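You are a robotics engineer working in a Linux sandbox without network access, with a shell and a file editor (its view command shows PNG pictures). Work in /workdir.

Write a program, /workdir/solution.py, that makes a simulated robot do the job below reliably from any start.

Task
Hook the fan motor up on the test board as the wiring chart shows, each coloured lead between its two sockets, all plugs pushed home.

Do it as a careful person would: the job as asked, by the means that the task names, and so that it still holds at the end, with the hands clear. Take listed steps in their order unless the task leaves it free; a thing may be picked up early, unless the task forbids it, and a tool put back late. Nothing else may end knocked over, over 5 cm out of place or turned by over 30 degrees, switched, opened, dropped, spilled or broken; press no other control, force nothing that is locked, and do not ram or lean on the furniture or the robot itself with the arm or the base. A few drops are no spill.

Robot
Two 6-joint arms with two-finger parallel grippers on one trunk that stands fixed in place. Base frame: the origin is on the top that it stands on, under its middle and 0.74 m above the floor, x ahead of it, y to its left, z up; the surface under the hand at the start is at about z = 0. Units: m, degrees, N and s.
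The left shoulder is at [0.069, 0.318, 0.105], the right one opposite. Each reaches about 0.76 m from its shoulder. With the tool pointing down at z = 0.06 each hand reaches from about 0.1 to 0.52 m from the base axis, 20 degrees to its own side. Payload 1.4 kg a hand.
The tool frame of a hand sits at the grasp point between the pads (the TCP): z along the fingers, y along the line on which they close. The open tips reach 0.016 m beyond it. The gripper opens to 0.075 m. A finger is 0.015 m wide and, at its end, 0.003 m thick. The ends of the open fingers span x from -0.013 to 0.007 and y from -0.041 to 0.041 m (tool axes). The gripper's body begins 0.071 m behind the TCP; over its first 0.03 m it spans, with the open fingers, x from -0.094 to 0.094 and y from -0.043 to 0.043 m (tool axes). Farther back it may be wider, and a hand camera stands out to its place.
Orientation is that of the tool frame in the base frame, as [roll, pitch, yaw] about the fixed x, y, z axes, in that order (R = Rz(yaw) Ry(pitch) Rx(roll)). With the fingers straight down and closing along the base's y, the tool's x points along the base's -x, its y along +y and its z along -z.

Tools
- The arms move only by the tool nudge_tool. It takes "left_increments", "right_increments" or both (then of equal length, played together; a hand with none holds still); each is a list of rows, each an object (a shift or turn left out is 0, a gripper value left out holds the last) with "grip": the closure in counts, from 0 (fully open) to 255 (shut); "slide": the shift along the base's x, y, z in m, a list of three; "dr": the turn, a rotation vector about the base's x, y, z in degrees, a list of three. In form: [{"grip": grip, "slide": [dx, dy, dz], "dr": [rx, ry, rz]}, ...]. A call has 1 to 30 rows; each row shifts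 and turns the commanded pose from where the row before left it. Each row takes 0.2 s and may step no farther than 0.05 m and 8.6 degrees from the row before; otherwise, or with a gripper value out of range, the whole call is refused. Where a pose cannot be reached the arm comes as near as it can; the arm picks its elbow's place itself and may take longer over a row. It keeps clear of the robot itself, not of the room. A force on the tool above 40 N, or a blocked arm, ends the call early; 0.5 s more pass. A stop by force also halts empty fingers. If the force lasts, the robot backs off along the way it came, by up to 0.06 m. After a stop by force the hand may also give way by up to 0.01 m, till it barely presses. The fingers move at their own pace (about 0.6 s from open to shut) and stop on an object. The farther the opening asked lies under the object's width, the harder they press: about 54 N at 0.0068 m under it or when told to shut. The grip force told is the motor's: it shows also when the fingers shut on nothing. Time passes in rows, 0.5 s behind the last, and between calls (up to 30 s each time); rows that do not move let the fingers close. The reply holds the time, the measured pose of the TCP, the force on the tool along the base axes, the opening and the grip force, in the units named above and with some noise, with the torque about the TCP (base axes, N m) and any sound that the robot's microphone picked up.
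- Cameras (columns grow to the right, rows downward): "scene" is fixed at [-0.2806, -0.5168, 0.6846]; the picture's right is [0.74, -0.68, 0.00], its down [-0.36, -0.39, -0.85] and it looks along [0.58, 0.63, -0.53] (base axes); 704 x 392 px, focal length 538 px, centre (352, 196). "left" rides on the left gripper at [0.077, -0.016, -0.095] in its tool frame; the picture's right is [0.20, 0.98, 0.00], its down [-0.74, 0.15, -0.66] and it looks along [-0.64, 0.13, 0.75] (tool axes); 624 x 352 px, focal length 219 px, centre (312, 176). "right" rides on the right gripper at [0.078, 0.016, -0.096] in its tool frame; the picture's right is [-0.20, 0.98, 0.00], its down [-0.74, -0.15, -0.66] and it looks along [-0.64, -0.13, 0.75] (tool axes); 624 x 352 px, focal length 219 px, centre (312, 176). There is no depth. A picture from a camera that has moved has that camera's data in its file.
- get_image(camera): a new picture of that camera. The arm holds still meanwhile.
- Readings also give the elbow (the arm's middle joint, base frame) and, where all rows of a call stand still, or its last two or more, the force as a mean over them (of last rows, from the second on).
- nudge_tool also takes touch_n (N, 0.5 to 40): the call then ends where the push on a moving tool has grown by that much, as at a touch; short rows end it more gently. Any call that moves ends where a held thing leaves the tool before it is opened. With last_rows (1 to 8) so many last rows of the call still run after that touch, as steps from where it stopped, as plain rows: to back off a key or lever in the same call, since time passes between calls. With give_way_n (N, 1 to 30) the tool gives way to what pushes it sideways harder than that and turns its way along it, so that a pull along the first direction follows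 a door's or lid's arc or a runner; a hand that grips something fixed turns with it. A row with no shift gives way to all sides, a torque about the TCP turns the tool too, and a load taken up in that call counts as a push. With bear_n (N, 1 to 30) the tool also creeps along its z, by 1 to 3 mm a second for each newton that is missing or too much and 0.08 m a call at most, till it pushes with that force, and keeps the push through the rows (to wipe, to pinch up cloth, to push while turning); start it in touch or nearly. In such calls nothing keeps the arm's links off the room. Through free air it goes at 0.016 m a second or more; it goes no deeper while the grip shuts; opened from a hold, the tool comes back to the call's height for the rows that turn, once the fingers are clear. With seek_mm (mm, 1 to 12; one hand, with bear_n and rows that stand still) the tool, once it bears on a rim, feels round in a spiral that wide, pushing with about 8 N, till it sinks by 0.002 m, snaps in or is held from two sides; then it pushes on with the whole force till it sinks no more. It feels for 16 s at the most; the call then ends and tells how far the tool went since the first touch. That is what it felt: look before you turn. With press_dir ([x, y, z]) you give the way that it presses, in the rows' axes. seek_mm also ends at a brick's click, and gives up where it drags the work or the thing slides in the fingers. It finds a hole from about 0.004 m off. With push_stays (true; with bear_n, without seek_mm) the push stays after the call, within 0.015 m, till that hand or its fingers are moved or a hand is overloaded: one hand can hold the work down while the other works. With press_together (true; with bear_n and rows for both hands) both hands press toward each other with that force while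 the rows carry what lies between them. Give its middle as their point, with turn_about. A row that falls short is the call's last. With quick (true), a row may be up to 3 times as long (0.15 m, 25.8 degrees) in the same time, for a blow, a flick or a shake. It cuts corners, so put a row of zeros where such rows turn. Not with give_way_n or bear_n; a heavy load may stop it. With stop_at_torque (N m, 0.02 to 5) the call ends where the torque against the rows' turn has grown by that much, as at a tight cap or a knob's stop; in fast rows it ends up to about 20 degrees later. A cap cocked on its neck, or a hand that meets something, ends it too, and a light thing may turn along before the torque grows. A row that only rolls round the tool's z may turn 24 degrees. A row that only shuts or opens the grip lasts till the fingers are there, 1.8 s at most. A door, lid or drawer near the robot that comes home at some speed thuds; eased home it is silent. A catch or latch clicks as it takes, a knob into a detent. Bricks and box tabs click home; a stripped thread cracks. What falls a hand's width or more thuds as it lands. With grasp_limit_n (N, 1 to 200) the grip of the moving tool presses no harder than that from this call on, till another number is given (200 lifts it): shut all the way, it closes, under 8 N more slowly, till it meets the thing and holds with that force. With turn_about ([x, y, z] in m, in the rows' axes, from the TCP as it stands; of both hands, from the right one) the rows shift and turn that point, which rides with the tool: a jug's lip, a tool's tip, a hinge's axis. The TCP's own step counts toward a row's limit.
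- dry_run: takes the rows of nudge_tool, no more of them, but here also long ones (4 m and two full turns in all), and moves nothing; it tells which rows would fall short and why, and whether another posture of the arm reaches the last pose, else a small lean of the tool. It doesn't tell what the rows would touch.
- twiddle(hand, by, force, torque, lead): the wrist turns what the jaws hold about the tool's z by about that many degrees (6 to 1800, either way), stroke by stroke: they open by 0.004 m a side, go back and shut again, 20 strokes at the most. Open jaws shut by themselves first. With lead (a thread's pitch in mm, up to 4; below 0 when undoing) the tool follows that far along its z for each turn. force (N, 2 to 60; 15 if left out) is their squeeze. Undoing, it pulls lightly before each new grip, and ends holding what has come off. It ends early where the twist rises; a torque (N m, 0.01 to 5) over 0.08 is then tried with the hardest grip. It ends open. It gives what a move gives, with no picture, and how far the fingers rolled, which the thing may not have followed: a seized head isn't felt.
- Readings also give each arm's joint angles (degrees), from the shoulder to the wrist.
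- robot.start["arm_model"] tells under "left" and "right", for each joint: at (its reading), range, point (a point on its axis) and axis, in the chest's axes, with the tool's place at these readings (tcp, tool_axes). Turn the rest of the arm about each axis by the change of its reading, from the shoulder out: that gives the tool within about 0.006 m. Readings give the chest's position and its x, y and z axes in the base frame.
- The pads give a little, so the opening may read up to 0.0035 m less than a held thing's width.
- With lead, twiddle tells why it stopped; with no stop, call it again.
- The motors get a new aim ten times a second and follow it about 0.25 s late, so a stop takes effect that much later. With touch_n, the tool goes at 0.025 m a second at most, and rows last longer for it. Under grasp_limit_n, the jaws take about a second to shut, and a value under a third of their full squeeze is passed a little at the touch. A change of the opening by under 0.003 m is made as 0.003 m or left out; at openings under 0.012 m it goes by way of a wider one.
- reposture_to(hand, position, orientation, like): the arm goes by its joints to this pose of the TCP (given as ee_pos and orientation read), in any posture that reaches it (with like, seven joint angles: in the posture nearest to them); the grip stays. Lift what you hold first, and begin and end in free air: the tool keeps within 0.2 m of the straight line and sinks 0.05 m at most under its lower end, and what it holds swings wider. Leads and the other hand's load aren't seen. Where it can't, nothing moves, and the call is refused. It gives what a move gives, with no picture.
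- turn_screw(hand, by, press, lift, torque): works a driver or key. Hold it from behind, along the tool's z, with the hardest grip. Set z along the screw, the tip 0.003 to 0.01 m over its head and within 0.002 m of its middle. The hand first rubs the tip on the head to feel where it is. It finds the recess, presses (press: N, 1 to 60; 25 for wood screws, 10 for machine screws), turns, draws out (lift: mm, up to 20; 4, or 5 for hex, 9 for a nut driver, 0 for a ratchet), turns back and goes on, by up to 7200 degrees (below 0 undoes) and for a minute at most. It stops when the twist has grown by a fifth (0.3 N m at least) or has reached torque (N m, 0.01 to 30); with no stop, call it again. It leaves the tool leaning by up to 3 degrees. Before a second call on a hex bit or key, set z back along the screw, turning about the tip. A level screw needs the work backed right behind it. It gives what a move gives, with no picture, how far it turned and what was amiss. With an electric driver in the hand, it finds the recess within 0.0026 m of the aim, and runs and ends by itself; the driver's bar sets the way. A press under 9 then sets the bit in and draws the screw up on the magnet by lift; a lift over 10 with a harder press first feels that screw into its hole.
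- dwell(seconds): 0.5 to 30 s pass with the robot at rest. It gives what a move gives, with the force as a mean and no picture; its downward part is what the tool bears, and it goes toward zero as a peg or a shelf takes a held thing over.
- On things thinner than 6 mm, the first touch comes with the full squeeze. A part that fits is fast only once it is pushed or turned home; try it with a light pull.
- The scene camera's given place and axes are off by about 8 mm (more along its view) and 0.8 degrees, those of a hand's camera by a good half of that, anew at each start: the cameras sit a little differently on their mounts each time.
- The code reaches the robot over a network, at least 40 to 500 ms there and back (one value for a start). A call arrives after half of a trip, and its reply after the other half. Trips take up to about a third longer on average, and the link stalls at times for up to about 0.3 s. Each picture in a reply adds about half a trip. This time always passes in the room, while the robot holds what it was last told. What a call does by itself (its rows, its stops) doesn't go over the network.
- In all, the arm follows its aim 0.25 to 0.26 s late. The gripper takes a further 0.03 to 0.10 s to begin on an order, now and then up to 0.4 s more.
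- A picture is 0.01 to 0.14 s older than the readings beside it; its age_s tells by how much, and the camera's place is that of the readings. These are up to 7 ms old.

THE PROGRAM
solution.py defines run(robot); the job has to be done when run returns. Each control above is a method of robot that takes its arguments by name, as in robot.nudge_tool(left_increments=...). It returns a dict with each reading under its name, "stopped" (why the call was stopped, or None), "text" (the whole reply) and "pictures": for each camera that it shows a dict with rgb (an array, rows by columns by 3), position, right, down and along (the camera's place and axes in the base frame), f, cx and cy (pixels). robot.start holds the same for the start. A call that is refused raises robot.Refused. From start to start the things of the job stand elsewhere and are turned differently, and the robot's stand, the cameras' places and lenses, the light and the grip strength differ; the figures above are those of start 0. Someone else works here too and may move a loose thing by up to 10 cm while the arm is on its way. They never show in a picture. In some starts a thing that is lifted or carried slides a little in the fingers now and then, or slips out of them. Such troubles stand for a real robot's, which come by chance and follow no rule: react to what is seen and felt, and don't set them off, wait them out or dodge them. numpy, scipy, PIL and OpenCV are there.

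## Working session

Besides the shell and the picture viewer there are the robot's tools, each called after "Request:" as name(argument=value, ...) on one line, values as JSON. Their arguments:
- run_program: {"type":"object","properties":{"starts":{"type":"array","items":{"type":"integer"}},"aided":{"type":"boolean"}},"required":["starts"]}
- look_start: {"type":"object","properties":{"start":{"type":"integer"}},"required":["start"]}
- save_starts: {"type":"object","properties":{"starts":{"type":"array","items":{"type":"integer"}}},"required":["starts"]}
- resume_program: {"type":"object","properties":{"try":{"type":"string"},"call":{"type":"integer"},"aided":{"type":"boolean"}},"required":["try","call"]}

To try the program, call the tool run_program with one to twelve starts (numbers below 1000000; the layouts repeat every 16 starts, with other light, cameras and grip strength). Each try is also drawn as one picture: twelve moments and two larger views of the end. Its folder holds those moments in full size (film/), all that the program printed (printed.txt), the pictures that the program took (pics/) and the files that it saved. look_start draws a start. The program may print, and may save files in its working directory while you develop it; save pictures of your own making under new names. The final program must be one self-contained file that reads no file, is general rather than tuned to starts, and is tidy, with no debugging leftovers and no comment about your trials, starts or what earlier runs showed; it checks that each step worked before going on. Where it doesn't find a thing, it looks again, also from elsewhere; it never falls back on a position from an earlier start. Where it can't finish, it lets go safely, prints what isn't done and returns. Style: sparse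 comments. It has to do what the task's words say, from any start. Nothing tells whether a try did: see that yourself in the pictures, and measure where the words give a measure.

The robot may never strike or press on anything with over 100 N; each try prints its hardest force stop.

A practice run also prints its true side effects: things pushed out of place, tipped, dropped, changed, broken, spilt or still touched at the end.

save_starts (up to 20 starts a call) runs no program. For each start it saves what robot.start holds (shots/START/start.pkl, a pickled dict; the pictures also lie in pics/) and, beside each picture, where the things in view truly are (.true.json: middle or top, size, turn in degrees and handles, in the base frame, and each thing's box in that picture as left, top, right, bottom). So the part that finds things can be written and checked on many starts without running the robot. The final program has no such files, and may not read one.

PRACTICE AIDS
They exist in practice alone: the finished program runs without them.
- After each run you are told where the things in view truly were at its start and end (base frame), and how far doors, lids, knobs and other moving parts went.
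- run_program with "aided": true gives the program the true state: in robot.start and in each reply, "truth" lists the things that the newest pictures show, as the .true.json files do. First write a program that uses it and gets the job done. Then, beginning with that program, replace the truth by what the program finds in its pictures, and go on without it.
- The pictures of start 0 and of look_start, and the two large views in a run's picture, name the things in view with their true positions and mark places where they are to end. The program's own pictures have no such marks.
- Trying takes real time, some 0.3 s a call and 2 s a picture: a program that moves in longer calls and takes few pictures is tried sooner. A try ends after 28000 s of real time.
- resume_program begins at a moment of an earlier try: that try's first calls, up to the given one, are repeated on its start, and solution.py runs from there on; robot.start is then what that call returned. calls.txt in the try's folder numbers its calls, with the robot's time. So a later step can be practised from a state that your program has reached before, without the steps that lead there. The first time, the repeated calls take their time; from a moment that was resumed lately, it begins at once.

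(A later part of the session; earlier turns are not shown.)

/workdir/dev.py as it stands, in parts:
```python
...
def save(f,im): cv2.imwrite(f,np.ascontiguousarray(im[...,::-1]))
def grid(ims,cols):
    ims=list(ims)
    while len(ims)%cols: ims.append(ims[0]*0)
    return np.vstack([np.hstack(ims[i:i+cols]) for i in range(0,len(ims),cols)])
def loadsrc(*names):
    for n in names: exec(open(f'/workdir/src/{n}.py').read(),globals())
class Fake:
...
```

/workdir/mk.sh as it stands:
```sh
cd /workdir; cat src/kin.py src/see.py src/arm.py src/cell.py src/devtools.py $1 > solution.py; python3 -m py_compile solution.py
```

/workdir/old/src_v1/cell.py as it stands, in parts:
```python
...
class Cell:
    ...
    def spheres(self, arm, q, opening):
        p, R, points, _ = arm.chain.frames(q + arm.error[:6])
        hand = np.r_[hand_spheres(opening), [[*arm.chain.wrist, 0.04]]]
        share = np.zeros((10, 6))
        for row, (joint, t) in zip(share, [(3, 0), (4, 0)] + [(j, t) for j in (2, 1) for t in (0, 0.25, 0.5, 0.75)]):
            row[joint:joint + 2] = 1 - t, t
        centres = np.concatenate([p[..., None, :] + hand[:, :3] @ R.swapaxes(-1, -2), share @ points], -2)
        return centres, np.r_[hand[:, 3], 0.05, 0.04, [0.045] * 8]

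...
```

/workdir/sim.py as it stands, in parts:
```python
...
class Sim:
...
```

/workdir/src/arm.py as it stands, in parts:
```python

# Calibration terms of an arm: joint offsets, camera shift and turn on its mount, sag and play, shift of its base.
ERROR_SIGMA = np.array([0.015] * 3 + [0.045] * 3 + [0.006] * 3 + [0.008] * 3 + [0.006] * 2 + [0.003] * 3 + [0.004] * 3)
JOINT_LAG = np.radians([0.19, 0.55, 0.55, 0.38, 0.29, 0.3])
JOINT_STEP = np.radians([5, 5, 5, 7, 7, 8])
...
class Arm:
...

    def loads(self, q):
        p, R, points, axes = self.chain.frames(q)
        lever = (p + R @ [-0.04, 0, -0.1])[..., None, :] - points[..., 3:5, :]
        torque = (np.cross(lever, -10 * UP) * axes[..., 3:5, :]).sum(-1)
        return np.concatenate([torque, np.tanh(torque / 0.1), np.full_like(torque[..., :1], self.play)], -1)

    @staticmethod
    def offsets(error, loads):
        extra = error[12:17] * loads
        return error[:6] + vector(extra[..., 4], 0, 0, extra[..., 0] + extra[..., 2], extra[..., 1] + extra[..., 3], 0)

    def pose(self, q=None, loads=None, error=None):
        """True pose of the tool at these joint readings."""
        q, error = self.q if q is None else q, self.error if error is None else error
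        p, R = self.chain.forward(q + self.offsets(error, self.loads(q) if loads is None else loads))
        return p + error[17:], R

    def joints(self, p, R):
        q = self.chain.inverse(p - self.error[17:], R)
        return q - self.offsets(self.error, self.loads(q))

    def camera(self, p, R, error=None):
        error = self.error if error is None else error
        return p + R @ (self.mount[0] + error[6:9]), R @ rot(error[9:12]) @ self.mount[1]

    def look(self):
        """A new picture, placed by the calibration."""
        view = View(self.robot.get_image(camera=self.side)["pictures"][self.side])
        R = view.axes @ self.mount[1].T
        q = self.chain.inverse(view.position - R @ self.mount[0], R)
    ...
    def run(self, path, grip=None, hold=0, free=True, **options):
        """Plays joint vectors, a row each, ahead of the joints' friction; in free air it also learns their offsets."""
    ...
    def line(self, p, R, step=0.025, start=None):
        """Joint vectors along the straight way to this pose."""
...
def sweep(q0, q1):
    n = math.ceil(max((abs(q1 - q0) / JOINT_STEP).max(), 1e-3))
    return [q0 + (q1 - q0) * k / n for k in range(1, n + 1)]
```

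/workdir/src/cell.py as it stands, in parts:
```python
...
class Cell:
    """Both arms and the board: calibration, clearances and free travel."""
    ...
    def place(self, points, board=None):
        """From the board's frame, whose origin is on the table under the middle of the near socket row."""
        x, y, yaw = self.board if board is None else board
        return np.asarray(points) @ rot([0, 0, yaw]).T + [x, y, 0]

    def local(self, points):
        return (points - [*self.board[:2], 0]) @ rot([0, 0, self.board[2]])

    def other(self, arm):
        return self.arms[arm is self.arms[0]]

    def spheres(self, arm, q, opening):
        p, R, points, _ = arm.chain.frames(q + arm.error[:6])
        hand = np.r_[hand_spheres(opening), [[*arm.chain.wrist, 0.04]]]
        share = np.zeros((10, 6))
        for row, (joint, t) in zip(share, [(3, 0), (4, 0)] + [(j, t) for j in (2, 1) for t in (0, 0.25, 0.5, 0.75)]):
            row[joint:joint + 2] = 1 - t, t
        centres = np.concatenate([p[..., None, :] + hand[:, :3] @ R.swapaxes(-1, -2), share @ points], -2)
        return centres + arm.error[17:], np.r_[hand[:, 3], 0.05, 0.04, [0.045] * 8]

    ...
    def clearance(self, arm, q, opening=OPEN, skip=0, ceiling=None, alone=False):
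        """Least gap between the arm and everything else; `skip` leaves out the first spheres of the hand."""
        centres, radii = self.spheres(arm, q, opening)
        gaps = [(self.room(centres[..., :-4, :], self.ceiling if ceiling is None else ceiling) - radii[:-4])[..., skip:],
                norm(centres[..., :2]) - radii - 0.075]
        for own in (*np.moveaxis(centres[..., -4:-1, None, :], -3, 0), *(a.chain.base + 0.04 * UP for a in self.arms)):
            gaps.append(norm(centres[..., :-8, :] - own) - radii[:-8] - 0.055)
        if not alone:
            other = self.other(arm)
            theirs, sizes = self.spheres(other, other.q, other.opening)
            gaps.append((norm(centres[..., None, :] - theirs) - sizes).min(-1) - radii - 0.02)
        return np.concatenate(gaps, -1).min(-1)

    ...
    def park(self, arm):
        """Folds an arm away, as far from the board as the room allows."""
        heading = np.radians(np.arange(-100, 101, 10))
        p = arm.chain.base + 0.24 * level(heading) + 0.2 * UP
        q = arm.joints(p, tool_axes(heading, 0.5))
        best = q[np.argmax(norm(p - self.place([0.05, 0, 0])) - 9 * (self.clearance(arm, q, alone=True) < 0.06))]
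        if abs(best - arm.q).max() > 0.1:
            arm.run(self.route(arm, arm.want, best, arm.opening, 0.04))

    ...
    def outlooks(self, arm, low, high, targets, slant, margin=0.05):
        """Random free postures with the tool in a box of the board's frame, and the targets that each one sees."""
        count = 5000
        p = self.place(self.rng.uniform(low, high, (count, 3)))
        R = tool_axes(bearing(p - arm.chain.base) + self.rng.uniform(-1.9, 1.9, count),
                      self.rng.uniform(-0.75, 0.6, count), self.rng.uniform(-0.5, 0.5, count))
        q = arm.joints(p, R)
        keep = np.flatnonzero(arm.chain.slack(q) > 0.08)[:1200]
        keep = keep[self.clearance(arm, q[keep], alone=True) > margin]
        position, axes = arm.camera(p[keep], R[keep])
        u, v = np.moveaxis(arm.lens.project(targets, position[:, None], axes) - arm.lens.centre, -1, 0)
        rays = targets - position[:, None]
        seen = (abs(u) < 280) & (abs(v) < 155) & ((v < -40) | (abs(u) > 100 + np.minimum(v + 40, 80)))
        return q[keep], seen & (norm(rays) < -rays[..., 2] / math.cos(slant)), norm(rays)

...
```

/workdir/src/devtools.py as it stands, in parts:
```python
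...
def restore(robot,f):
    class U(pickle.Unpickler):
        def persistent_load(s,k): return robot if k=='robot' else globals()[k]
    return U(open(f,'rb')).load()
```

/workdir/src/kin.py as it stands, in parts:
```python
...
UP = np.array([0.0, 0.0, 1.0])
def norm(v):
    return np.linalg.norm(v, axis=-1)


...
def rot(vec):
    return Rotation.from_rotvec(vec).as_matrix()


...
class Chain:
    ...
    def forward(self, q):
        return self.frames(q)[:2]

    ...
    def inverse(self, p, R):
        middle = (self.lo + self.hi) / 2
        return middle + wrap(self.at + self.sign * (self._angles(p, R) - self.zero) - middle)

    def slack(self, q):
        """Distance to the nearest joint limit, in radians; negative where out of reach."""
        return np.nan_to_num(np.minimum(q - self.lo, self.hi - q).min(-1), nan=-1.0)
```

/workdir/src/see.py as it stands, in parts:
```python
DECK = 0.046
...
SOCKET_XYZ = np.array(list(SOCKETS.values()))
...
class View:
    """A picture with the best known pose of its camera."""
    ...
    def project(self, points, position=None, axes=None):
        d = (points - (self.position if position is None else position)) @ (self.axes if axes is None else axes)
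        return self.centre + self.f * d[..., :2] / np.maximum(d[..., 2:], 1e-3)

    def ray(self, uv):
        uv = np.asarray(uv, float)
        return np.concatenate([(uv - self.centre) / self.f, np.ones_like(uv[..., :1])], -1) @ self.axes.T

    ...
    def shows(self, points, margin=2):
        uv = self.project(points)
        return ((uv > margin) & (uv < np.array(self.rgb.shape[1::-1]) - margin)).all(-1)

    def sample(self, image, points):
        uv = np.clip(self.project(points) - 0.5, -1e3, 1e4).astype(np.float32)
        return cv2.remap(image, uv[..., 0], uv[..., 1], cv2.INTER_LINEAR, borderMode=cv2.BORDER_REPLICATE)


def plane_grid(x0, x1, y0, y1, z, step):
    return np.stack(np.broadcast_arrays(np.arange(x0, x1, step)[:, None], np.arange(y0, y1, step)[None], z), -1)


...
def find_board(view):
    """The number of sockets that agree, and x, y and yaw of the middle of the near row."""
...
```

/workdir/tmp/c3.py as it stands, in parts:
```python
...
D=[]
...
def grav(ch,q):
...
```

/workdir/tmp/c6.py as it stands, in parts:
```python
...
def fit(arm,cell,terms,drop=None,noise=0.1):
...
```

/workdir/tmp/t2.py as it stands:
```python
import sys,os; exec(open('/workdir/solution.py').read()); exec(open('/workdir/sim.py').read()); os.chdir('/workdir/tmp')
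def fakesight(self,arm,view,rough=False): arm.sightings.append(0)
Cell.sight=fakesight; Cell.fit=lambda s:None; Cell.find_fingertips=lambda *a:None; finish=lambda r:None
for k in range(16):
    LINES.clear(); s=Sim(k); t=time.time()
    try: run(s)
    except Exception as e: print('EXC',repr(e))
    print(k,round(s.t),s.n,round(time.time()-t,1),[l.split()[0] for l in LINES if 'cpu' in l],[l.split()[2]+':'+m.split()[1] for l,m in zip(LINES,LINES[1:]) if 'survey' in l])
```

```bash
cd /workdir && cat > tmp/c8.py <<'E'
__name__='x'; exec(open('/workdir/tmp/c6.py').read())
s,arm,cell=D[6]
for d in [None]+list(range(8)):
    r,x=fit(arm,cell,base+['rx','ry','c2','c3'],d); print(d,round(r,2),np.round(x*1000).astype(int))
for extra in ['b6','p6','c6','g1','g2','g3','g4','g5','g6','L1','L2','L3','L4','L5','L6','s','p2','p3','p4','p5']:
    r=[fit(a,c,base+['rx','ry','c2','c3',extra]) for s,a,c in D]
    print(extra.ljust(4),np.round([x[0] for x in r],2),np.round([x[1][-1]*1000 for x in r]).astype(int))
E
time python3 tmp/c8.py
```

```text
None 0.44 [  4  26  -6  70  -6 -83   1   2   3  -7  -8   2 -12   6  11 -13  -5 -20  26  16  -4   0 -58   1 -26]
0 0.32 [  4   6   5  73  -3 -83   2   2   1  -4 -14   2 -14   7  11 -15  -5 -48  27  21  -4   4 -49   3 -36]
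1 0.43 [  4  36 -13  80  -4 -83   0   2   3  -7  -3   2 -13   8  10 -14 -15  10  29  11  -4 -11 -64   1 -20]
2 0.38 [  5  33 -13  65  -3 -83   1   1   3  -5  -6   2  -9   3  11  -9   7 -16  22  13  -5   2 -52   0 -26]
3 0.42 [  4  36  -4  62 -11 -84   1   2   5  -8  -9   2 -12   4  10  -8  -6  -3  29  14  -4  -1 -63   0 -28]
4 0.39 [  4  35 -10  66  -8 -83   1   2   4  -7  -6   2 -11   4  10  -9  -4  -5  26  13  -5   2 -59   0 -26]
5 0.3 [  7  54 -25  95  -4 -76   0   1   7 -11  -7   2 -16   9  16 -16 -16 -57  28  33  -6 -25 -83   2  -9]
6 0.45 [  5  20 -14  89  -6 -81   1   2   2  -7  -8   2 -14   6  12 -17 -16 -31  22  18  -4   2 -59   1 -19]
7 0.13 [  -3   25   -2   55    8 -108    1   -2    4    0   -9    4   -5    5   -5   -3   19    5    3    6   -3    4  -30    1   -8]
b6   [0.12 0.16 0.21 0.12 0.11 0.24 0.44 0.14 0.15 0.19 0.16 0.11] [0 0 0 0 0 0 0 0 0 0 0 0]
p6   [0.1  0.15 0.21 0.11 0.1  0.24 0.44 0.13 0.14 0.16 0.16 0.1 ] [ 1 -1  0  1  1  1 -1 -2 -2 -2  0  0]
c6   [0.12 0.16 0.21 0.12 0.11 0.24 0.44 0.14 0.15 0.19 0.16 0.11] [0 0 0 0 0 0 0 0 0 0 0 0]
g1   [0.11 0.15 0.2  0.11 0.11 0.24 0.44 0.14 0.15 0.19 0.16 0.1 ] [-1 -2 -5 -2  0  1  2  2  2  2 -1  3]
g2   [0.11 0.16 0.21 0.11 0.11 0.24 0.44 0.13 0.15 0.19 0.16 0.1 ] [ 35   2  11 -28   6  -9  -6  37  -6 -15   3  -8]
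g3   [0.11 0.15 0.2  0.11 0.11 0.24 0.41 0.14 0.13 0.19 0.15 0.09] [ 5 -1 -5 -3 -1 -2  7 -1 -3 -1  4 -3]
g4   [0.11 0.15 0.21 0.12 0.11 0.24 0.44 0.14 0.12 0.17 0.16 0.09] [ -8  -3  -1  -1   0   3   5 -14 -24 -15 -10   7]
g5   [0.11 0.14 0.2  0.11 0.11 0.24 0.39 0.13 0.14 0.18 0.14 0.1 ] [ 21  21 -27  14   9  14 -47  15  18 -36 -44 -22]
g6   [0.12 0.15 0.21 0.12 0.11 0.24 0.44 0.14 0.15 0.19 0.16 0.1 ] [ 0 -1  0  0  0  1  1 -1 -1 -1 -1  0]
L1   [0.12 0.15 0.2  0.12 0.11 0.24 0.44 0.14 0.15 0.19 0.15 0.11] [ 10 -39 -96  22  -2  35  16  50  12 -12 -86  23]
L2   [0.11 0.15 0.15 0.11 0.11 0.24 0.41 0.14 0.13 0.18 0.15 0.1 ] [  6  -3 -18  -3   0  -2   7  -1  -3  -2   5  -3]
L3   [0.11 0.15 0.21 0.12 0.11 0.24 0.44 0.13 0.14 0.18 0.16 0.11] [-3 -6 -2  2 -3  3 -3 10  8  8 -9 -2]
L4   [0.11 0.15 0.21 0.12 0.11 0.24 0.44 0.14 0.15 0.18 0.16 0.1 ] [-42 -15  -5   1 -15   8  13  19 -19 -27 -34  15]
L5   [0.12 0.15 0.21 0.12 0.11 0.24 0.39 0.14 0.15 0.19 0.15 0.1 ] [  6  18  23  12   6 -32 129 -37  -9   9  51 -18]
L6   [0.12 0.16 0.21 0.12 0.11 0.24 0.44 0.14 0.15 0.19 0.16 0.11] [-12   3 -11   7  -3  -2   4   0  -2   1  -1  12]
s    [0.11 0.15 0.18 0.11 0.11 0.24 0.4  0.14 0.14 0.18 0.15 0.1 ] [-3  3 10  3  1  0 -9  0  3  2 -4  1]
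p2   [0.1  0.16 0.21 0.12 0.11 0.22 0.44 0.13 0.15 0.19 0.15 0.11] [1 0 0 0 1 1 1 1 0 0 2 0]
p3   [0.11 0.15 0.21 0.12 0.11 0.22 0.4  0.12 0.15 0.17 0.15 0.1 ] [ 0  0  0  0  0  1 -3  1  0 -1  1  0]
p4   [0.11 0.15 0.21 0.12 0.11 0.22 0.39 0.12 0.15 0.17 0.16 0.1 ] [ 0  1  0  0  0  1 -3  1  0 -1  1  1]
p5   [0.11 0.16 0.19 0.1  0.1  0.24 0.44 0.14 0.15 0.19 0.16 0.1 ] [-1  0 -3 -2 -1  0 -1  1  0  0  1  1]
real	0m11.382s
user	0m11.477s
sys	0m0.072s
```

```bash
cd /workdir && cat > tmp/c9.py <<'E'
exec(open('/workdir/tmp/c3.py').read().split("def fit(")[0])
def model(arm,x,terms,q,l):
    T=grav(arm.chain,q); t=dict(zip(terms,x[16:])); g=lambda k:t.get(k,0.); dq=x[:6]+0*q
    for j in range(6):
        n=str(j+1); dq[:,j]+=g('c'+n)*(T[:,j]-[0,-0,0,0,0,0][j])+g('b'+n)*np.tanh(T[:,j]/0.1)+g('p'+n)*l[:,4]
    p,R=arm.chain.forward(q+dq); e=np.zeros(20); e[6:12]=x[6:12]
    M=rot([g('rx'),g('ry'),0]); p=(p-arm.chain.base)@M.T+arm.chain.base; R=M@R
    return arm.camera(p+[0,0,x[15]],R,e)
SIG=dict(c4=.006,c5=.006,b4=.003,b5=.003,p1=.003,rx=.01,ry=.012,c2=.001,c3=.002)
def fit(arm,cell,S,terms,noise):
    q,l,idx,uv=zip(*S); q=np.array(q); l=np.array(l)
    sig=np.r_[[0.015]*3,[0.045]*3,[0.006]*3,[0.008]*3,[0.02]*3,0.004,[SIG[t] for t in terms]]
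    def res(x):
        C=model(arm,x,terms,q,l); P=cell.place(SOCKET_XYZ,cell.board+x[12:15])
        return np.r_[np.concatenate([(arm.lens.project(P[i],c,a)-u).ravel() for i,u,c,a in zip(idx,uv,*C)])/noise,x/sig]
    return least_squares(res,np.zeros(len(sig)),x_scale=sig,method='lm').x
def err(arm,cell,x,terms,v):
    q,l,idx,uv=v; c,a=model(arm,x,terms,q[None],l[None]); c,a=c[0],a[0]; S=cell.place(SOCKET_XYZ,cell.board+x[12:15])[idx]
    d=least_squares(lambda d:(arm.lens.project(S,c+d[:3],rot(d[3:])@a)-uv).ravel(),np.zeros(6),method='lm',x_scale=0.01).x
    lever=a@arm.mount[1].T@(np.array([0,0,0.03])-arm.mount[0])
    return np.r_[(d[:3]+np.cross(d[3:],lever))*1e3,np.degrees(d[3:])]
base=['c4','c5','b4','b5','p1']
for terms,noise in [(base,0.7),(base+['rx','ry'],0.7),(base+['rx','ry'],0.3),(base+['rx','ry','c2'],0.3),(base+['rx','ry','c2','c3'],0.7),(base+['rx','ry','c2','c3'],0.3),(base+['rx','ry','c2','c3'],0.15)]:
    E=[];X=[]
    for k,(s,arm,cell) in enumerate(D):
        S=arm.sightings[:-1] if k==6 else arm.sightings
        for i in range(len(S)):
            x=fit(arm,cell,S[:i]+S[i+1:],terms,noise); E.append(err(arm,cell,x,terms,S[i]))
        X.append(x)
    E=np.array(E); print(terms[5:],noise,'rms',np.round(np.sqrt((E**2).mean(0)),2),'max',np.round(abs(E).max(0),1)); print('   mean',np.round(np.mean(X,0)*1e3,1)[15:],'sd',np.round(np.std(X,0)*1e3,1)[15:])
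print(np.round(np.array(X)*1e3).astype(int))
E
time python3 tmp/c9.py
```

```text
[] 0.7 rms [1.12 0.88 1.28 0.38 0.54 0.17] max [2.7 2.6 4.  0.9 1.4 0.5]
   mean [ 0.9  6.9 -2.   2.1  2.5 -2.8] sd [2.5 5.2 4.9 2.1 1.5 0.6]
['rx', 'ry'] 0.7 rms [0.76 0.61 0.76 0.21 0.17 0.12] max [2.6 1.7 2.1 0.7 0.5 0.3]
   mean [ -0.5   5.1   0.6   1.4   2.6  -2.7  -2.3 -10.7] sd [1.8 2.7 2.9 1.2 1.5 0.6 7.1 5.6]
['rx', 'ry'] 0.3 rms [0.92 0.62 0.74 0.19 0.19 0.12] max [4.2 1.6 2.1 0.6 0.5 0.3]
   mean [  0.1   6.6   1.    1.3   3.3  -2.9  -3.  -11.8] sd [2.9 3.7 8.1 2.  2.1 0.7 7.7 7.6]
['rx', 'ry', 'c2'] 0.3 rms [0.88 0.55 0.61 0.17 0.17 0.1 ] max [4.2 1.6 1.6 0.5 0.5 0.3]
   mean [ -0.6   6.3   1.3   1.8   3.3  -2.7  -3.3 -11.9   0.7] sd [2.7 2.8 7.7 1.8 1.9 0.5 7.3 7.1 0.7]
['rx', 'ry', 'c2', 'c3'] 0.7 rms [0.71 0.55 0.57 0.18 0.16 0.11] max [2.6 1.7 1.3 0.5 0.4 0.3]
   mean [ -1.2   3.8   1.2   1.7   2.6  -2.6  -2.4 -11.    0.7   1.1] sd [1.7 2.6 2.3 1.2 1.4 0.5 6.  5.  0.5 1.3]
['rx', 'ry', 'c2', 'c3'] 0.3 rms [0.77 0.53 0.55 0.16 0.15 0.1 ] max [2.9 1.7 1.4 0.4 0.4 0.3]
   mean [ -1.    3.9   3.    2.    3.   -2.7  -3.6 -12.6   0.9   1.6] sd [2.3 5.4 5.2 1.6 1.9 0.5 5.8 6.4 0.6 2.8]
['rx', 'ry', 'c2', 'c3'] 0.15 rms [0.81 0.56 0.6  0.16 0.17 0.1 ] max [3.4 1.5 1.7 0.4 0.5 0.3]
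   mean [ -0.9   3.9   4.9   2.3   2.9  -2.7  -4.2 -13.5   0.9   1.8] sd [2.4 7.7 7.1 1.8 2.1 0.5 5.6 7.  0.7 4.1]
[[   3    2    9  -29   35   43    6   -5  -12    6   -2    0    2    2    4    1    3   -5   -1    4   -2   -4  -11    0    2]
 [  -9   -8  -12   24  -62  -65   -2    1    3   -4    0   -2  -11    2    9   -5    6    9    1    2   -3  -14   -9    1    2]
 [  13   -9  -33  -39   17    3   -4   -3   -8    5   -3    1   11    2   17   -2   -9    2    0    0   -2    3   -9    1    9]
 [  -7   -3   16   41   -5  -35    2    5    5    7   -2   -2   -8    4   10   -2    6    5    4    5   -3   -4   -9    1   -1]
 [   3    6    0  -16   11   15   -1   -2   -2   -6    4    0    0    3    5   -2    7   12    2    2   -3    1  -15    1   -1]
 [   1    6  -34    4   33  -25    0    4   -2   -7   -1   -2   -2    0   -3    0   -9   -3    4    3   -3  -14  -14    0   10]
 [  -3   25   13   58    8 -106    1   -2    4   -1   -8    4   -5    4   -4   -3   14    3    3    6   -4    3  -33    1   -5]
 [   8   -4    8    8   36  -29    1    3    0   -2    3   -2    4   -4  -12    1    5   -1    2    4   -3   -7  -13    1    2]
 [  -1   -3   -5   43    2  -50    3   -8   -4    1   -1    3   -5    3   -2   -4    1    9    6    3   -3   -3  -15    1    3]
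 [   4   -3   16   34   44  -22    3    4    0   -2   -5   -1    1   -5   -6   -2   19   13    2    3   -2   -1  -12    1   -2]
 [  -2   -3   18  -42  -23   54    5    0   -2    2   -5   -2   -1   -2   -2    2    5   19    3   -2   -2   -1  -18    3    1]
 [  -2   10  -21   -2    4   -3   -4   -1   12    9    2    0   -1    5    2    3   -2   -4    2    4   -2  -10   -3    0    4]]
real	0m38.719s
user	0m38.798s
sys	0m0.068s
```

```bash
cd /workdir
for f in e6 e8 e9 e12 e13 e14 e15; do echo "--- $f"; cat exp/$f.py; done; cat runs/018_start8/say.txt | cut -c1-200 | head -40
```

```text
--- e6
def run(robot):
    rec=Rec(robot)
    try:
        cell=restore(rec,'/workdir/runs/006_start8/c1.pkl'); a=cell.arms['left']; r=cell.arms['right']; B=cell.board
        cell.travel(r,np.array([0.19,0.14,0.07]),TR(42,42),margin=0.02); rep(r,'observer')
        tip=np.array([0.3025,0.2605,0.0065]); az=87; R=TR(az,-33); pin=-np.array([math.cos(math.radians(az)),math.sin(math.radians(az)),0])
        G=np.array([-0.002,0,0.0107]); g=tip-0.033*pin
        tcp=g-R@G
        settle(a,tcp+[0,0,0.015],R,tag='low',n=1)
        mv(a,a.goal[0]-[0,0,0.017],tag='down'); a.look()
        a.run([],grip=0,hold=5); rep(a,'shut'); a.look()
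        mv(a,tcp+[0,0,0.06],tag='lift'); a.look()
        R=TR(90,20); yw=B[1]+0.176; x=B[0]-0.006
        at=lambda y,z: np.array([x,yw+y,z])-R@G
        mv(a,at(0.05,0.08),R,tag='lean'); a.look()
        settle(a,at(0.028,0.052),n=1,tag='pre'); a.look(); r.look()
        checkpoint(cell,'c2')
        for y in (0.02,0.013,0.006,0.0,-0.005):
            mv(a,at(y,0.052),tag=f'push{y}',step=0.003); a.look(); r.look()
        mv(a,at(0.02,0.08),tag='away'); a.look(); r.look(); rec.get_image(camera='scene')
        checkpoint(cell,'c3')
    finally:
        finish(rec)
--- e8
def run(robot):
    rec=Rec(robot)
    try:
        cell=restore(rec,'/workdir/runs/011_start8/c3.pkl'); a=cell.arms['left']; r=cell.arms['right']; B=cell.board
        G=np.array([-0.002,0,0.0107])
        R=TR(0,15); xw=B[0]+0.030; y=B[1]+0.155
        at=lambda x,z: np.array([xw+x,y,z])-R@G
        mv(a,at(0.034,0.09),R,tag='over')
        mv(a,at(0.032,0.050),tag='pre')
        a.run([],grip=0,hold=5,grasp_limit_n=3); rep(a,'soft'); a.look(); r.look()
        checkpoint(cell,'c4')
        for x in (0.014,0.004,-0.004,-0.012):
            mv(a,at(x,0.055),tag=f'push{x}',step=0.003); a.look(); r.look()
        a.run([],grip=0,hold=3,grasp_limit_n=200); rep(a,'hard')
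        mv(a,at(0.02,0.06),tag='back')
        mv(a,at(0.02,0.1),tag='away'); a.look(); r.look()
        checkpoint(cell,'c5')
    finally:
        finish(rec)
--- e9
def run(robot):
    rec=Rec(robot)
    try:
        cell=restore(rec,'/workdir/runs/012_start8/c5.pkl'); a=cell.arms['left']; r=cell.arms['right']; B=cell.board
        T=np.array([0.0055,-0.001,0.043]); R=TR(0,18); S=cell.sockets()[1]
        assert cell.travel(r,np.array([0.30,0.05,0.075]),TR(85,42),margin=0.01,grip=0.075); rep(r,'observer')
        at=lambda z: S+[0,0,z]-R@T
        mv(a,at(0.02),R,tag='over')
        fine(a,at(0.006),tag='hover',n=4); v=a.look(); r.look()
        i,uv=match_sockets(v,cell.sockets(),0.003,0.012); say('miss',i,np.round((v.on_plane(uv,S[2])-cell.sockets()[i])*1000,1).tolist())
        checkpoint(cell,'c6')
        fine(a,at(0.0),tag='touch',n=1); a.look(); r.look()
        for k in range(9):
            out=rec.nudge_tool(left_increments=[{'slide':[0,0,-0.0025]}]*2+[{}]*3); a.note(out); a.aim=(a.aim[0]-[0,0,0.005],a.aim[1]); rep(a,f'down{k}')
            p,RR=a.pose(); say('   tip',np.round((p+RR@T-S)*1000,1))
            if k%2==0: a.look(); r.look()
        checkpoint(cell,'c7')
    finally:
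        finish(rec)
--- e12
def run(robot):
    rec=Rec(robot)
    try:
        cell=restore(rec,'/workdir/runs/013_start8/c6.pkl'); a=cell.arms['left']; r=cell.arms['right']; B=cell.board
        T=np.array([0.0069,-0.001,0.0425]); S=cell.sockets()[1]
        def tip(tag):
            p,RR=a.pose(); say('   TIP',tag,rec.last['time_s'],np.round((p+RR@T-S)*1000,1),a.force,[l for l in rec.last['text'].split('\n') if not l.startswith(('time_s','left','right','chest'))] or '',rec.last['stopped'] or '')
            return p+RR@T-S
        trim=np.zeros(6)
        for dx,dy,lean in [(0,0,18),(0,0.7,18),(0,-0.7,18),(0,1.2,18),(0,-1.2,18),(0.8,0,18),(-0.8,0,18),(1.4,0,18),(-1.4,0,18),(0,0,24),(0,0,12),(0,0,28),(0,0,8)]:
            R=TR(0,lean); say('CASE',dx,dy,lean)
            at=lambda z: S+[dx/1000,dy/1000,z]-R@T
            for k in range(4):
                trim=stroke(a,at(0.003),R,trim); e=tip('hover')
                if np.linalg.norm(e[:2]-[dx/1000,dy/1000])<0.0003: break
            say('   trim',np.round(np.degrees(trim),2))
            for z in (-0.004,-0.011):
                a.run([a.joints(at(z+0.007*(1-t)),R)+trim for t in (0.25,0.5,0.75,1)]); tip(z)
            a.look()
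            a.run([a.joints(at(z),R)+trim for z in (0,0.01,0.02,0.025)]); tip('out')
    finally:
        finish(rec)
--- e13
def run(robot):
    rec=Rec(robot)
    try:
        cell=restore(rec,'/workdir/runs/013_start8/c6.pkl'); a=cell.arms['left']; r=cell.arms['right']; B=cell.board
        T=np.array([0.0046,-0.0015,0.043]); S=cell.sockets()[1]+[0.012,0.016,0]
        def tip():
            p,RR=a.pose(); return np.round((p+RR@T-S)*1000,1)
        def d(): return np.round(np.degrees(a.chain.inverse(*a.aim)-a.q),2)
        R=TR(0,18); at=lambda z: S+[0,0,z]-R@T
        J=lambda z: a.joints(at(z),R)
        a.run([J(0.02)]*2)
        for name,zs,back in [('slow',[.01,.01,.007,.004,.002,0,-.002,-.004,-.006,-.008],0),('fast',[.012,.012,.005,-.002,-.008],0),('back',[.012,.005,-.002,-.008],1),('backslow',[.012,.008,.005,.002,-.001,-.004,-.008],1),('one',[.008,.008,-.008],0)]:
            say(name)
            for k in range(6):
                pre=[J(0.012)]+[J(0.012)-np.array([1,1,1,-1,1,1])*np.radians([0.7,1.2,1,1,1,1])]*2 if back else []
                a.run(pre+[J(z) for z in zs]); say('  ',tip(),a.force,d())
        for deep in (0.008,0.015,0.025):
            for mode in ('same','next'):
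                a.run([J(0.03),J(0.03),J(0.02),J(0.015)]); say('before',deep,mode,tip(),d())
                down=[J(z) for z in np.linspace(0.01,-deep,6)]+[J(-deep)]*2; up=[J(z) for z in np.linspace(-deep,0.03,6)[1:]]
                if mode=='same': a.run(down+up)
                else:
                    a.run(down); say('   pressed',tip(),a.force,d()); a.run(up)
        a.run([J(0.03),J(0.03),J(0.02),J(0.015)]); say('end',tip(),d())
    finally:
        finish(rec)
--- e14
def run(robot):
    rec=Rec(robot)
    try:
        cell=restore(rec,'/workdir/runs/013_start8/c7.pkl'); a=cell.arms['left']; r=cell.arms['right']; B=cell.board
        p,R=a.pose(); R=a.goal[1]
        a.goal=p-[0,0,0.024],R
        mv(a,p+[0,0,0.002],tag='relax',step=0.01)
        a.run([],grip=0.026,hold=2); rep(a,'open'); a.look()
        mv(a,p-0.05*R[:,2],tag='up'); a.look(); r.look()
        assert cell.travel(a,np.array([0.2,0.25,0.13]),TR(-20,10),margin=0.03,grip=0.075); a.look(); r.look()
        rec.get_image(camera='scene')
        assert cell.travel(a,np.array([0.36,0.27,0.14]),TR(0,-25),margin=0.03,grip=0.075); a.look(); r.look()
        checkpoint(cell,'c8')
    finally:
        finish(rec)
--- e15
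def run(robot):
    rec=Rec(robot)
    try:
        cell=restore(rec,'/workdir/runs/013_start8/c6.pkl'); a=cell.arms['left']; r=cell.arms['right']; B=cell.board
        T=np.array([0.0046,-0.0015,0.043]); S=cell.sockets()[1]
        def tip():
            p,RR=a.pose(); return p+RR@T-S
        def show(t): say('  ',t,np.round(tip()*1000,1),a.force,'snap' if 'snap' in rec.last['text'] else '')
        shift=np.zeros(3)
        cases=[(0,1.5,18),(1.5,0,18),(-1.5,0,18),(0,-1.5,18),(1.5,1.5,18),(-1.3,-1.3,18),(0,0,24),(0,0,12),(0,0,29),(0,0,7)]
        for n,(dx,dy,lean) in enumerate([(0,5,18)]+cases):
            R=TR(0,lean); o=np.array([dx,dy,0])/1000; say('CASE',dx,dy,lean)
            J=lambda z,x=0,y=0: a.joints(S+o+shift+[x,y,z]-R@T,R)
            for k in range(1 if lean==18 else 3):
                a.run([J(0.012)]+[J(0.012)-np.array([1,1,1,-1,1,1])*np.radians([0.7,1.2,1,1,1,1])]+[J(z) for z in (.012,.005,-.002,-.007)]); show('land')
                e=tip()-o
                if e[2]>-0.003:
                    if n==0: shift[:2]-=e[:2]; break
                    if np.linalg.norm(e[:2])>0.0005: shift[:2]-=0.5*e[:2]
                    for amp in (0.005,0.009):
                        a.run([J(-0.007,amp*math.cos(t),amp*math.sin(t)) for t in np.arange(7)*math.pi/3]+[J(-0.008)]); show(f'wig{amp}')
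                        if tip()[2]<-0.003: break
                if tip()[2]<-0.003:
                    if lean!=18:
                        a.run([J(-0.014),J(-0.02)]); show('push'); a.look()
                    break
            a.run([J(0.0),J(0.015),J(0.022)]); show('out')
    finally:
        finish(rec)
#1 relax p[276.5 146.   71.9] e[ 0.4 -0.5  0.1] r[-0.7 -1.  -0.1] F[-1.5 -0.2 -1.2] op 0.0117 gf 59.2  
#2 open p[274.6 146.8  71.9] e[-1.5  0.3  0.1] r[-0.3 -0.7 -0.2] F[-2.5  2.7 -1.7] op 0.0257 gf 0.1  
#4 up p[259.8 148.9 110.7] e[-0.9  2.4 -6.6] r[0.4 0.7 0.1] F[-0.5  2.  -4.2] op 0.0257 gf 0.0  
```

```bash
cd /workdir && python3 - <<'E'
exec(open('/workdir/dev.py').read()); loadsrc('see','arm','cell','devtools')
ims=[]
for s in (0,3,7,8):
    log=pickle.load(open(f'/workdir/runs/020_start{s}/log.pkl','rb')); V=pickle.load(open(f'/workdir/runs/020_start{s}/views.pkl','rb'))
    cell=restore(Fake(log),f'/workdir/runs/020_start{s}/c2.pkl')
    vs=[]
    for k,d in V.items():
        v=View(log[k][2]['pictures'][d['side']],d['position'],d['axes']); vs.append(v)
    g=cell.place(plane_grid(-0.2,0.32,-0.46,0.46,0.0065,0.001))
    best=np.zeros(g.shape[:2]); out=np.zeros(g.shape,np.uint8)
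    for v in vs:
        uv=v.project(g)-v.centre; ray=g-v.position; w=(-ray[...,2]/norm(ray))**2/norm(ray)*v.shows(g)*((uv[...,1]<-40)|(abs(uv[...,0])>110+np.minimum(uv[...,1]+40,90)))
        m=w>best; best[m]=w[m]; out[m]=v.sample(v.rgb,g)[m]
    ims.append(out[::-1,::-1])
save('tmp/a.png',grid(ims,2))
E
```

```text
(no output)
```

View /workdir/tmp/a.png

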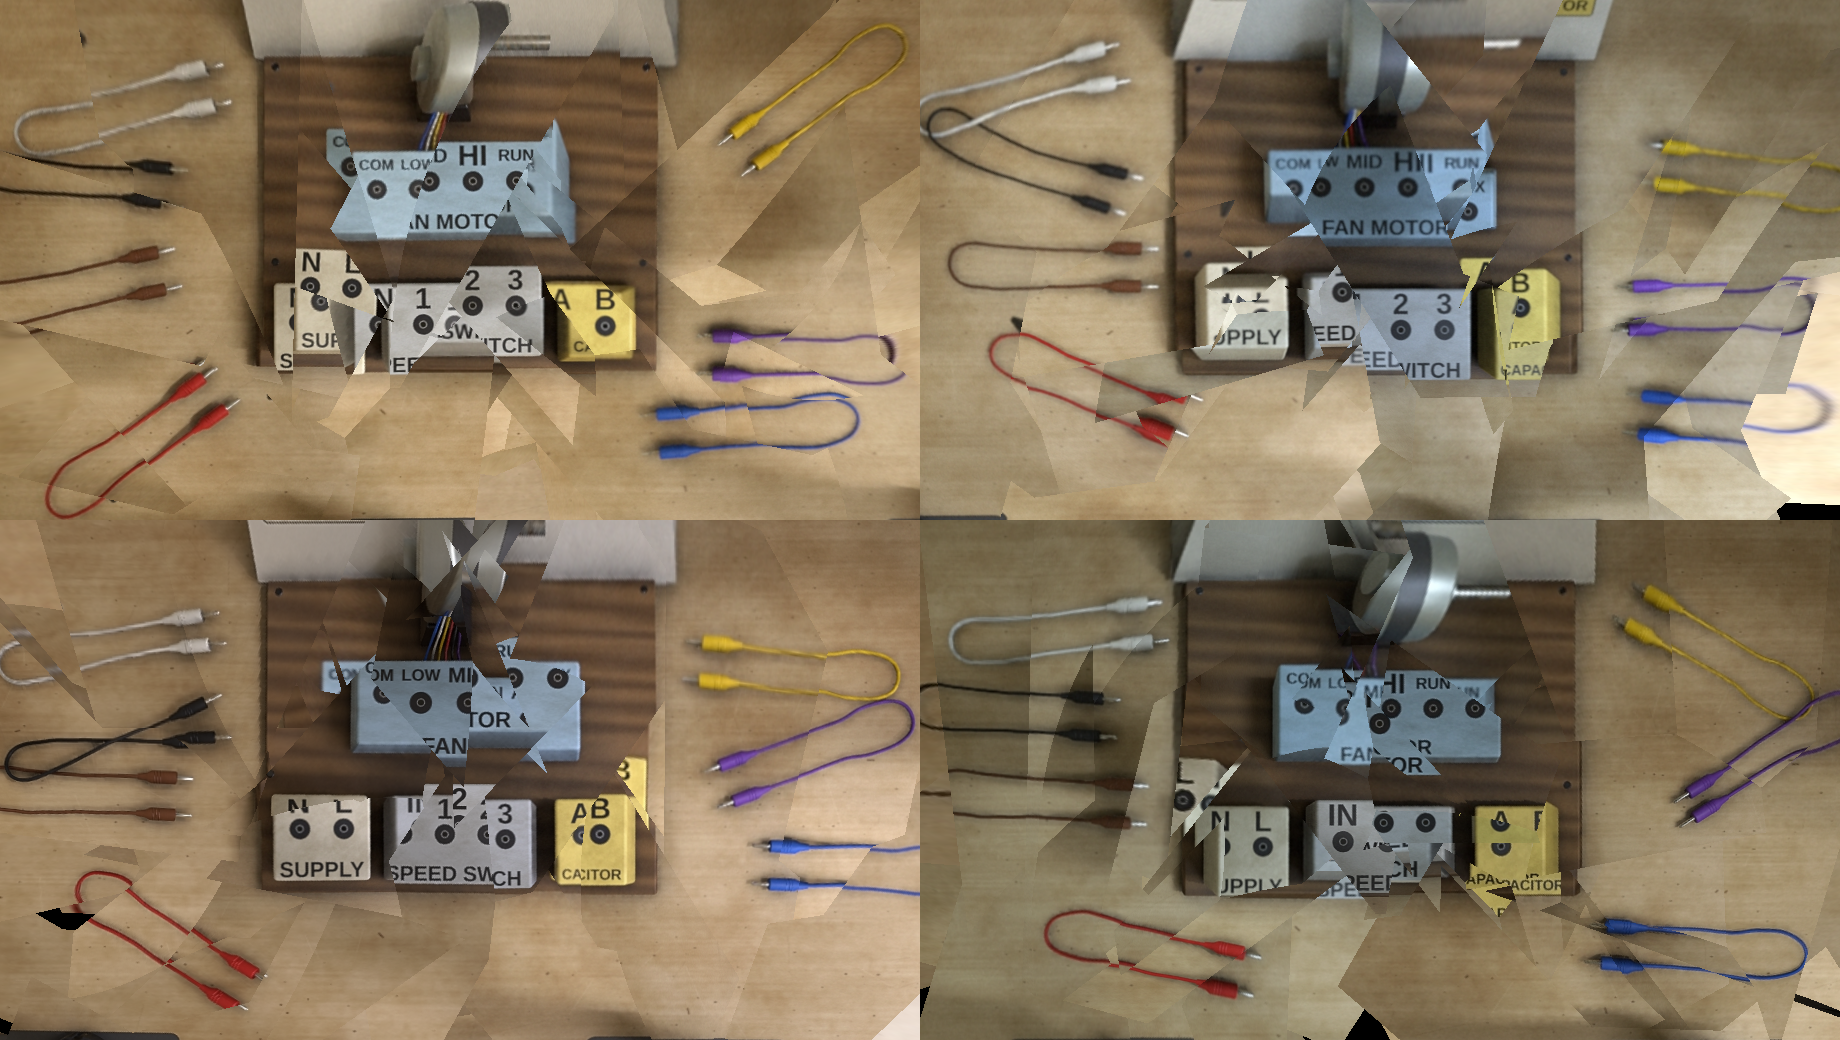

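```bash
cd /workdir && mkdir -p old/src_v2 && cp src/*.py old/src_v2/ && python3 - <<'E'
import re
s=open('src/arm.py').read()
s=s.replace('''# Calibration terms of an arm: joint offsets, camera shift and turn on its mount, sag and play, shift of its base.
ERROR_SIGMA = np.array([0.015] * 3 + [0.045] * 3 + [0.006] * 3 + [0.008] * 3 + [0.006] * 2 + [0.003] * 3 + [0.004] * 3)
''','''# Calibration terms of an arm: joint offsets, camera shift and turn on its mount, sag, play, shift and tilt of its base.
ERROR_SIGMA = np.array([0.015] * 3 + [0.045] * 3 + [0.006] * 3 + [0.008] * 3 + [0.001, 0.002, 0.006, 0.006]
                       + [0.003] * 3 + [0.005] * 3 + [0.012] * 2)
''')
a=s.index('    def loads(self, q):'); b=s.index('    def camera(self')
s=s[:a]+'''    def loads(self, q):
        """Rough torques of gravity on the middle joints, their signs at the wrist, and the side of the play."""
        p, R, points, axes = self.chain.frames(q)
        lever = 10 * ((p + R @ [-0.04, 0, -0.1])[..., None, :] - points[..., 1:5, :])
        lever[..., :2, :] += 4 * (points[..., 3:4, :] - points[..., 1:3, :])
        lever[..., 0, :] += 8 * (points[..., 2, :] - points[..., 1, :])
        torque = (np.cross(UP, lever) * axes[..., 1:5, :]).sum(-1)
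        return np.concatenate([torque, np.tanh(torque[..., 2:] / 0.1), np.full_like(torque[..., :1], self.play)], -1)

    @staticmethod
    def offsets(error, loads):
        return error[:6] + (error[12:19] * loads) @ np.eye(6)[[1, 2, 3, 4, 3, 4, 0]]

    def frames(self, q, loads=None, error=None):
        """True pose of the tool and places of the joints at these joint readings."""
        error = self.error if error is None else error
        p, R, points, _ = self.chain.frames(q + self.offsets(error, self.loads(q) if loads is None else loads))
        tilt, base = rot([*error[22:], 0]), self.chain.base + error[19:22]
        return (p - self.chain.base) @ tilt.T + base, tilt @ R, (points - self.chain.base) @ tilt.T + base

    def pose(self, q=None, loads=None, error=None):
        return self.frames(self.q if q is None else q, loads, error)[:2]

    def joints(self, p, R):
        tilt, base = rot([*self.error[22:], 0]), self.chain.base + self.error[19:22]
        q = self.chain.inverse((p - base) @ tilt + self.chain.base, tilt.T @ R)
        return q - self.offsets(self.error, self.loads(q - self.error[:6]))

'''+s[b:]
open('src/arm.py','w').write(s)
s=open('src/cell.py').read()
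s=s.replace("p, R, points, _ = arm.chain.frames(q + arm.error[:6])","p, R, points = arm.frames(q)").replace("return centres + arm.error[17:], np.r_","return centres, np.r_")
s=s.replace('''                norm(centres[..., :2]) - radii - 0.075]
''','''                norm(centres[..., :2]) - radii - 0.075, 0.5 - centres[..., 2],
                norm(centres[..., -10:-8, :2] - arm.chain.base[:2]) - 0.06]
''')
s=s.replace("best = q[np.argmax(norm(p - self.place([0.05, 0, 0])) - 9 * (self.clearance(arm, q, alone=True) < 0.06))]",
"best = q[np.argmax(norm(p - self.place([0.05, 0, 0])) + 30 * np.minimum(self.clearance(arm, q, alone=True), 0.05))]")
s=s.replace("keep = np.flatnonzero(arm.chain.slack(q) > 0.08)[:1200]","keep = np.flatnonzero((arm.chain.slack(q) > 0.08) & (q[:, 2] > 0.65))[:1200]")
open('src/cell.py','w').write(s)
E
python3 - <<'E'
import pickle,numpy as np
exec(open('/workdir/dev.py').read()); loadsrc('see','arm','cell','devtools')
st=pickle.load(open('/workdir/shots/0/start.pkl','rb'))
cell=Cell(Fake([(0,0,st)])); a=cell.arms[0]; cell.board=np.array([.3,.23,0])
print(cell.spheres(a,a.q,.075)[0][-12:],cell.spheres(a,a.q,.075)[1][-12:]); print(a.chain.frames(a.q)[2]); print(a.loads(a.q))
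a.error=np.random.default_rng(0).normal(size=24)*ERROR_SIGMA
print(np.degrees(a.joints(*a.pose())-a.q))
E
```

```text
[[0.1602 0.6288 0.227 ]
 [0.2338 0.6284 0.2789]
 [0.2332 0.6272 0.3529]
 [0.2523 0.6634 0.2796]
 [0.1153 0.4043 0.3501]
 [0.1448 0.46   0.3508]
 [0.1743 0.5158 0.3515]
 [0.2037 0.5715 0.3522]
 [0.0694 0.3175 0.105 ]
 [0.0809 0.3392 0.1663]
 [0.0923 0.3609 0.2275]
 [0.1038 0.3826 0.2888]] [0.012 0.04  0.05  0.04  0.045 0.045 0.045 0.045 0.045 0.045 0.045 0.045]
[[0.06   0.2998 0.0641]
 [0.0694 0.3175 0.105 ]
 [0.1153 0.4043 0.3501]
 [0.2332 0.6272 0.3529]
 [0.2523 0.6634 0.2796]
 [0.2341 0.629  0.2437]]
[ 5.6968  3.5369  0.0059 -0.0356  0.0594 -0.3417  0.    ]
[-0.     -0.0069  0.0005  0.028  -0.0003 -0.    ]
```

```bash
cd /workdir && sed -i 's/norm(centres\[..., -10:-8, :2\] - arm.chain.base\[:2\]) - 0.06\]/norm(centres[..., -11:-8, :2] - arm.chain.base[:2]) - 0.07]/' src/cell.py && sh mk.sh exp/s1.py && cat >> tmp/t2.py <<'E'
    z=np.array([p for k_,p,R in s.trace]); print('    zmax',z[:,2].max().round(2))
E
time python3 tmp/t2.py
```

```text
EXC Setback('no free way for the right arm')
0 67 19 2.3 ['8', '8'] ['l:150']
    zmax 0.22
1 86 24 0.9 ['8', '8'] ['r:134', 'l:58', 'r:38', 'l:19', 'l:9', 'r:2']
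    zmax 0.22
2 83 23 0.8 ['8', '8'] ['r:166', 'l:98', 'r:65', 'l:32', 'l:18', 'r:7', 'r:3']
    zmax 0.22
3 101 26 0.8 ['8', '8'] ['l:150', 'r:76', 'r:48', 'l:24', 'r:12', 'l:7']
    zmax 0.22
4 100 26 1.0 ['8', '8'] ['l:149', 'r:73', 'l:45', 'r:20', 'r:11', 'l:5', 'r:0']
    zmax 0.22
EXC Setback('no free way for the right arm')
5 61 18 2.1 ['8', '8'] ['l:131']
    zmax 0.22
6 91 24 0.8 ['8', '8'] ['l:149', 'r:86', 'r:46', 'l:23', 'r:12', 'l:6']
    zmax 0.22
7 105 26 0.9 ['8', '8'] ['l:147', 'r:66', 'r:43', 'l:22', 'r:8', 'l:3']
    zmax 0.22
8 100 24 0.9 ['8', '8'] ['r:152', 'l:71', 'l:35', 'r:15', 'r:2']
    zmax 0.2
9 91 25 0.9 ['8', '8'] ['l:125', 'r:64', 'r:41', 'l:20', 'r:8', 'l:3']
    zmax 0.2
10 98 25 0.9 ['8', '8'] ['r:150', 'l:70', 'r:39', 'l:14', 'l:5']
    zmax 0.21
11 103 25 1.0 ['8', '8'] ['r:144', 'r:70', 'l:39', 'r:16', 'l:6', 'r:1']
    zmax 0.22
12 102 25 0.9 ['8', '8'] ['r:154', 'l:82', 'l:56', 'r:28', 'l:10', 'r:5']
    zmax 0.21
13 87 23 0.9 ['8', '8'] ['l:150', 'l:75', 'r:38', 'l:16', 'l:7']
    zmax 0.22
14 103 27 1.0 ['8', '8'] ['r:154', 'l:75', 'r:42', 'r:18', 'l:7', 'r:2']
    zmax 0.21
15 95 25 0.8 ['8', '8'] ['r:157', 'l:88', 'l:58', 'r:35', 'r:19', 'l:9']
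    zmax 0.22
real	0m17.455s
user	0m16.955s
sys	0m0.662s
```

```bash
cd /workdir && cat > tmp/t3.py <<'E'
src=open('/workdir/tmp/t2.py').read().split('for k in range(16)')[0]; exec(src)
_r=Cell.route
def route(self,arm,q0,q1,o,m):
    try: return _r(self,arm,q0,q1,o,m)
    except Setback:
        print(arm.side,np.degrees(q0),np.degrees(q1),arm.pose(q0)[0],arm.pose(q1)[0],self.other(arm).pose()[0],m)
        P=np.array([q0]+sweep(q0,q1)); print(self.clearance(arm,P,o),self.clearance(arm,P,o,alone=True)); raise
Cell.route=route
for k in (0,5):
    try: run(Sim(k))
    except Setback: pass
E
python3 tmp/t3.py
```

```text
right [ 66.4437  42.1449  41.9093  80.9427  88.3315 -76.9296] [ 10.0123 -21.1983 106.2728  66.2727  90.0081   0.0057] [0.2897 0.1315 0.15  ] [ 0.2964 -0.2585  0.2   ] [0.3692 0.4542 0.2147] 0.04
[0.055  0.0735 0.0877 0.0768 0.0676 0.0602 0.0545 0.0508 0.045  0.0324 0.0228 0.0165 0.0134 0.0137] [0.055  0.0735 0.0877 0.0768 0.0676 0.0602 0.0545 0.0508 0.045  0.0324 0.0228 0.0165 0.0134 0.0137]
right [ 58.8796  40.6022  44.6773  77.5384  66.096  -96.424 ] [ 10.0031 -21.223  106.2945  66.2829  90.002    0.0069] [0.299  0.1488 0.1541] [ 0.2965 -0.2584  0.2   ] [0.3067 0.441  0.2221] 0.04
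[0.0809 0.0959 0.0887 0.0781 0.0692 0.0619 0.0564 0.0526 0.0507 0.0461 0.0376 0.0318 0.0289 0.0288] [0.0809 0.0959 0.0887 0.0781 0.0692 0.0619 0.0564 0.0526 0.0507 0.0461 0.0376 0.0318 0.0289 0.0288]
```

```bash
cd /workdir && python3 - <<'E'
exec(open('/workdir/dev.py').read()); loadsrc('see','arm','cell','devtools')
st=pickle.load(open('/workdir/shots/5/start.pkl','rb'))
cell=Cell(Fake([(0,0,st)])); a=cell.arms[1]; cell.board=np.array([.25,.224,0])
c,r=cell.spheres(a,np.radians([-42.4,-31.7,85.4,53.9,41.7,22]),.075); L=cell.local(c); i=np.argsort(L[:,1]-r)[:3]; print(L[i],r[i])
ims=[]
for s in (4,10,11,8,6,0):
    st=pickle.load(open(f'/workdir/shots/{s}/start.pkl','rb')); v=View(st['pictures']['scene']); n,B=find_board(v); cell.board=B
    im=(255*(v.rgb/255)**0.7).astype(np.uint8).copy()
    for y,col in ((0.62,(255,0,0)),(0.7,(0,255,0)),(0.8,(0,0,255))):
        for sg in (1,-1):
            for z in (0,-0.74):
                P=v.project(cell.place([[-0.3,sg*y,z],[0.45,sg*y,z]])).astype(int); cv2.line(im,tuple(P[0].tolist()),tuple(P[1].tolist()),col,1)
    ims.append(im)
save('tmp/a.png',grid(ims,2))
E
```

```text
[[ 0.0002 -0.6645  0.4754]
 [-0.0152 -0.6402  0.4855]
 [ 0.0006 -0.6414  0.4913]] [0.008 0.015 0.008]
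```

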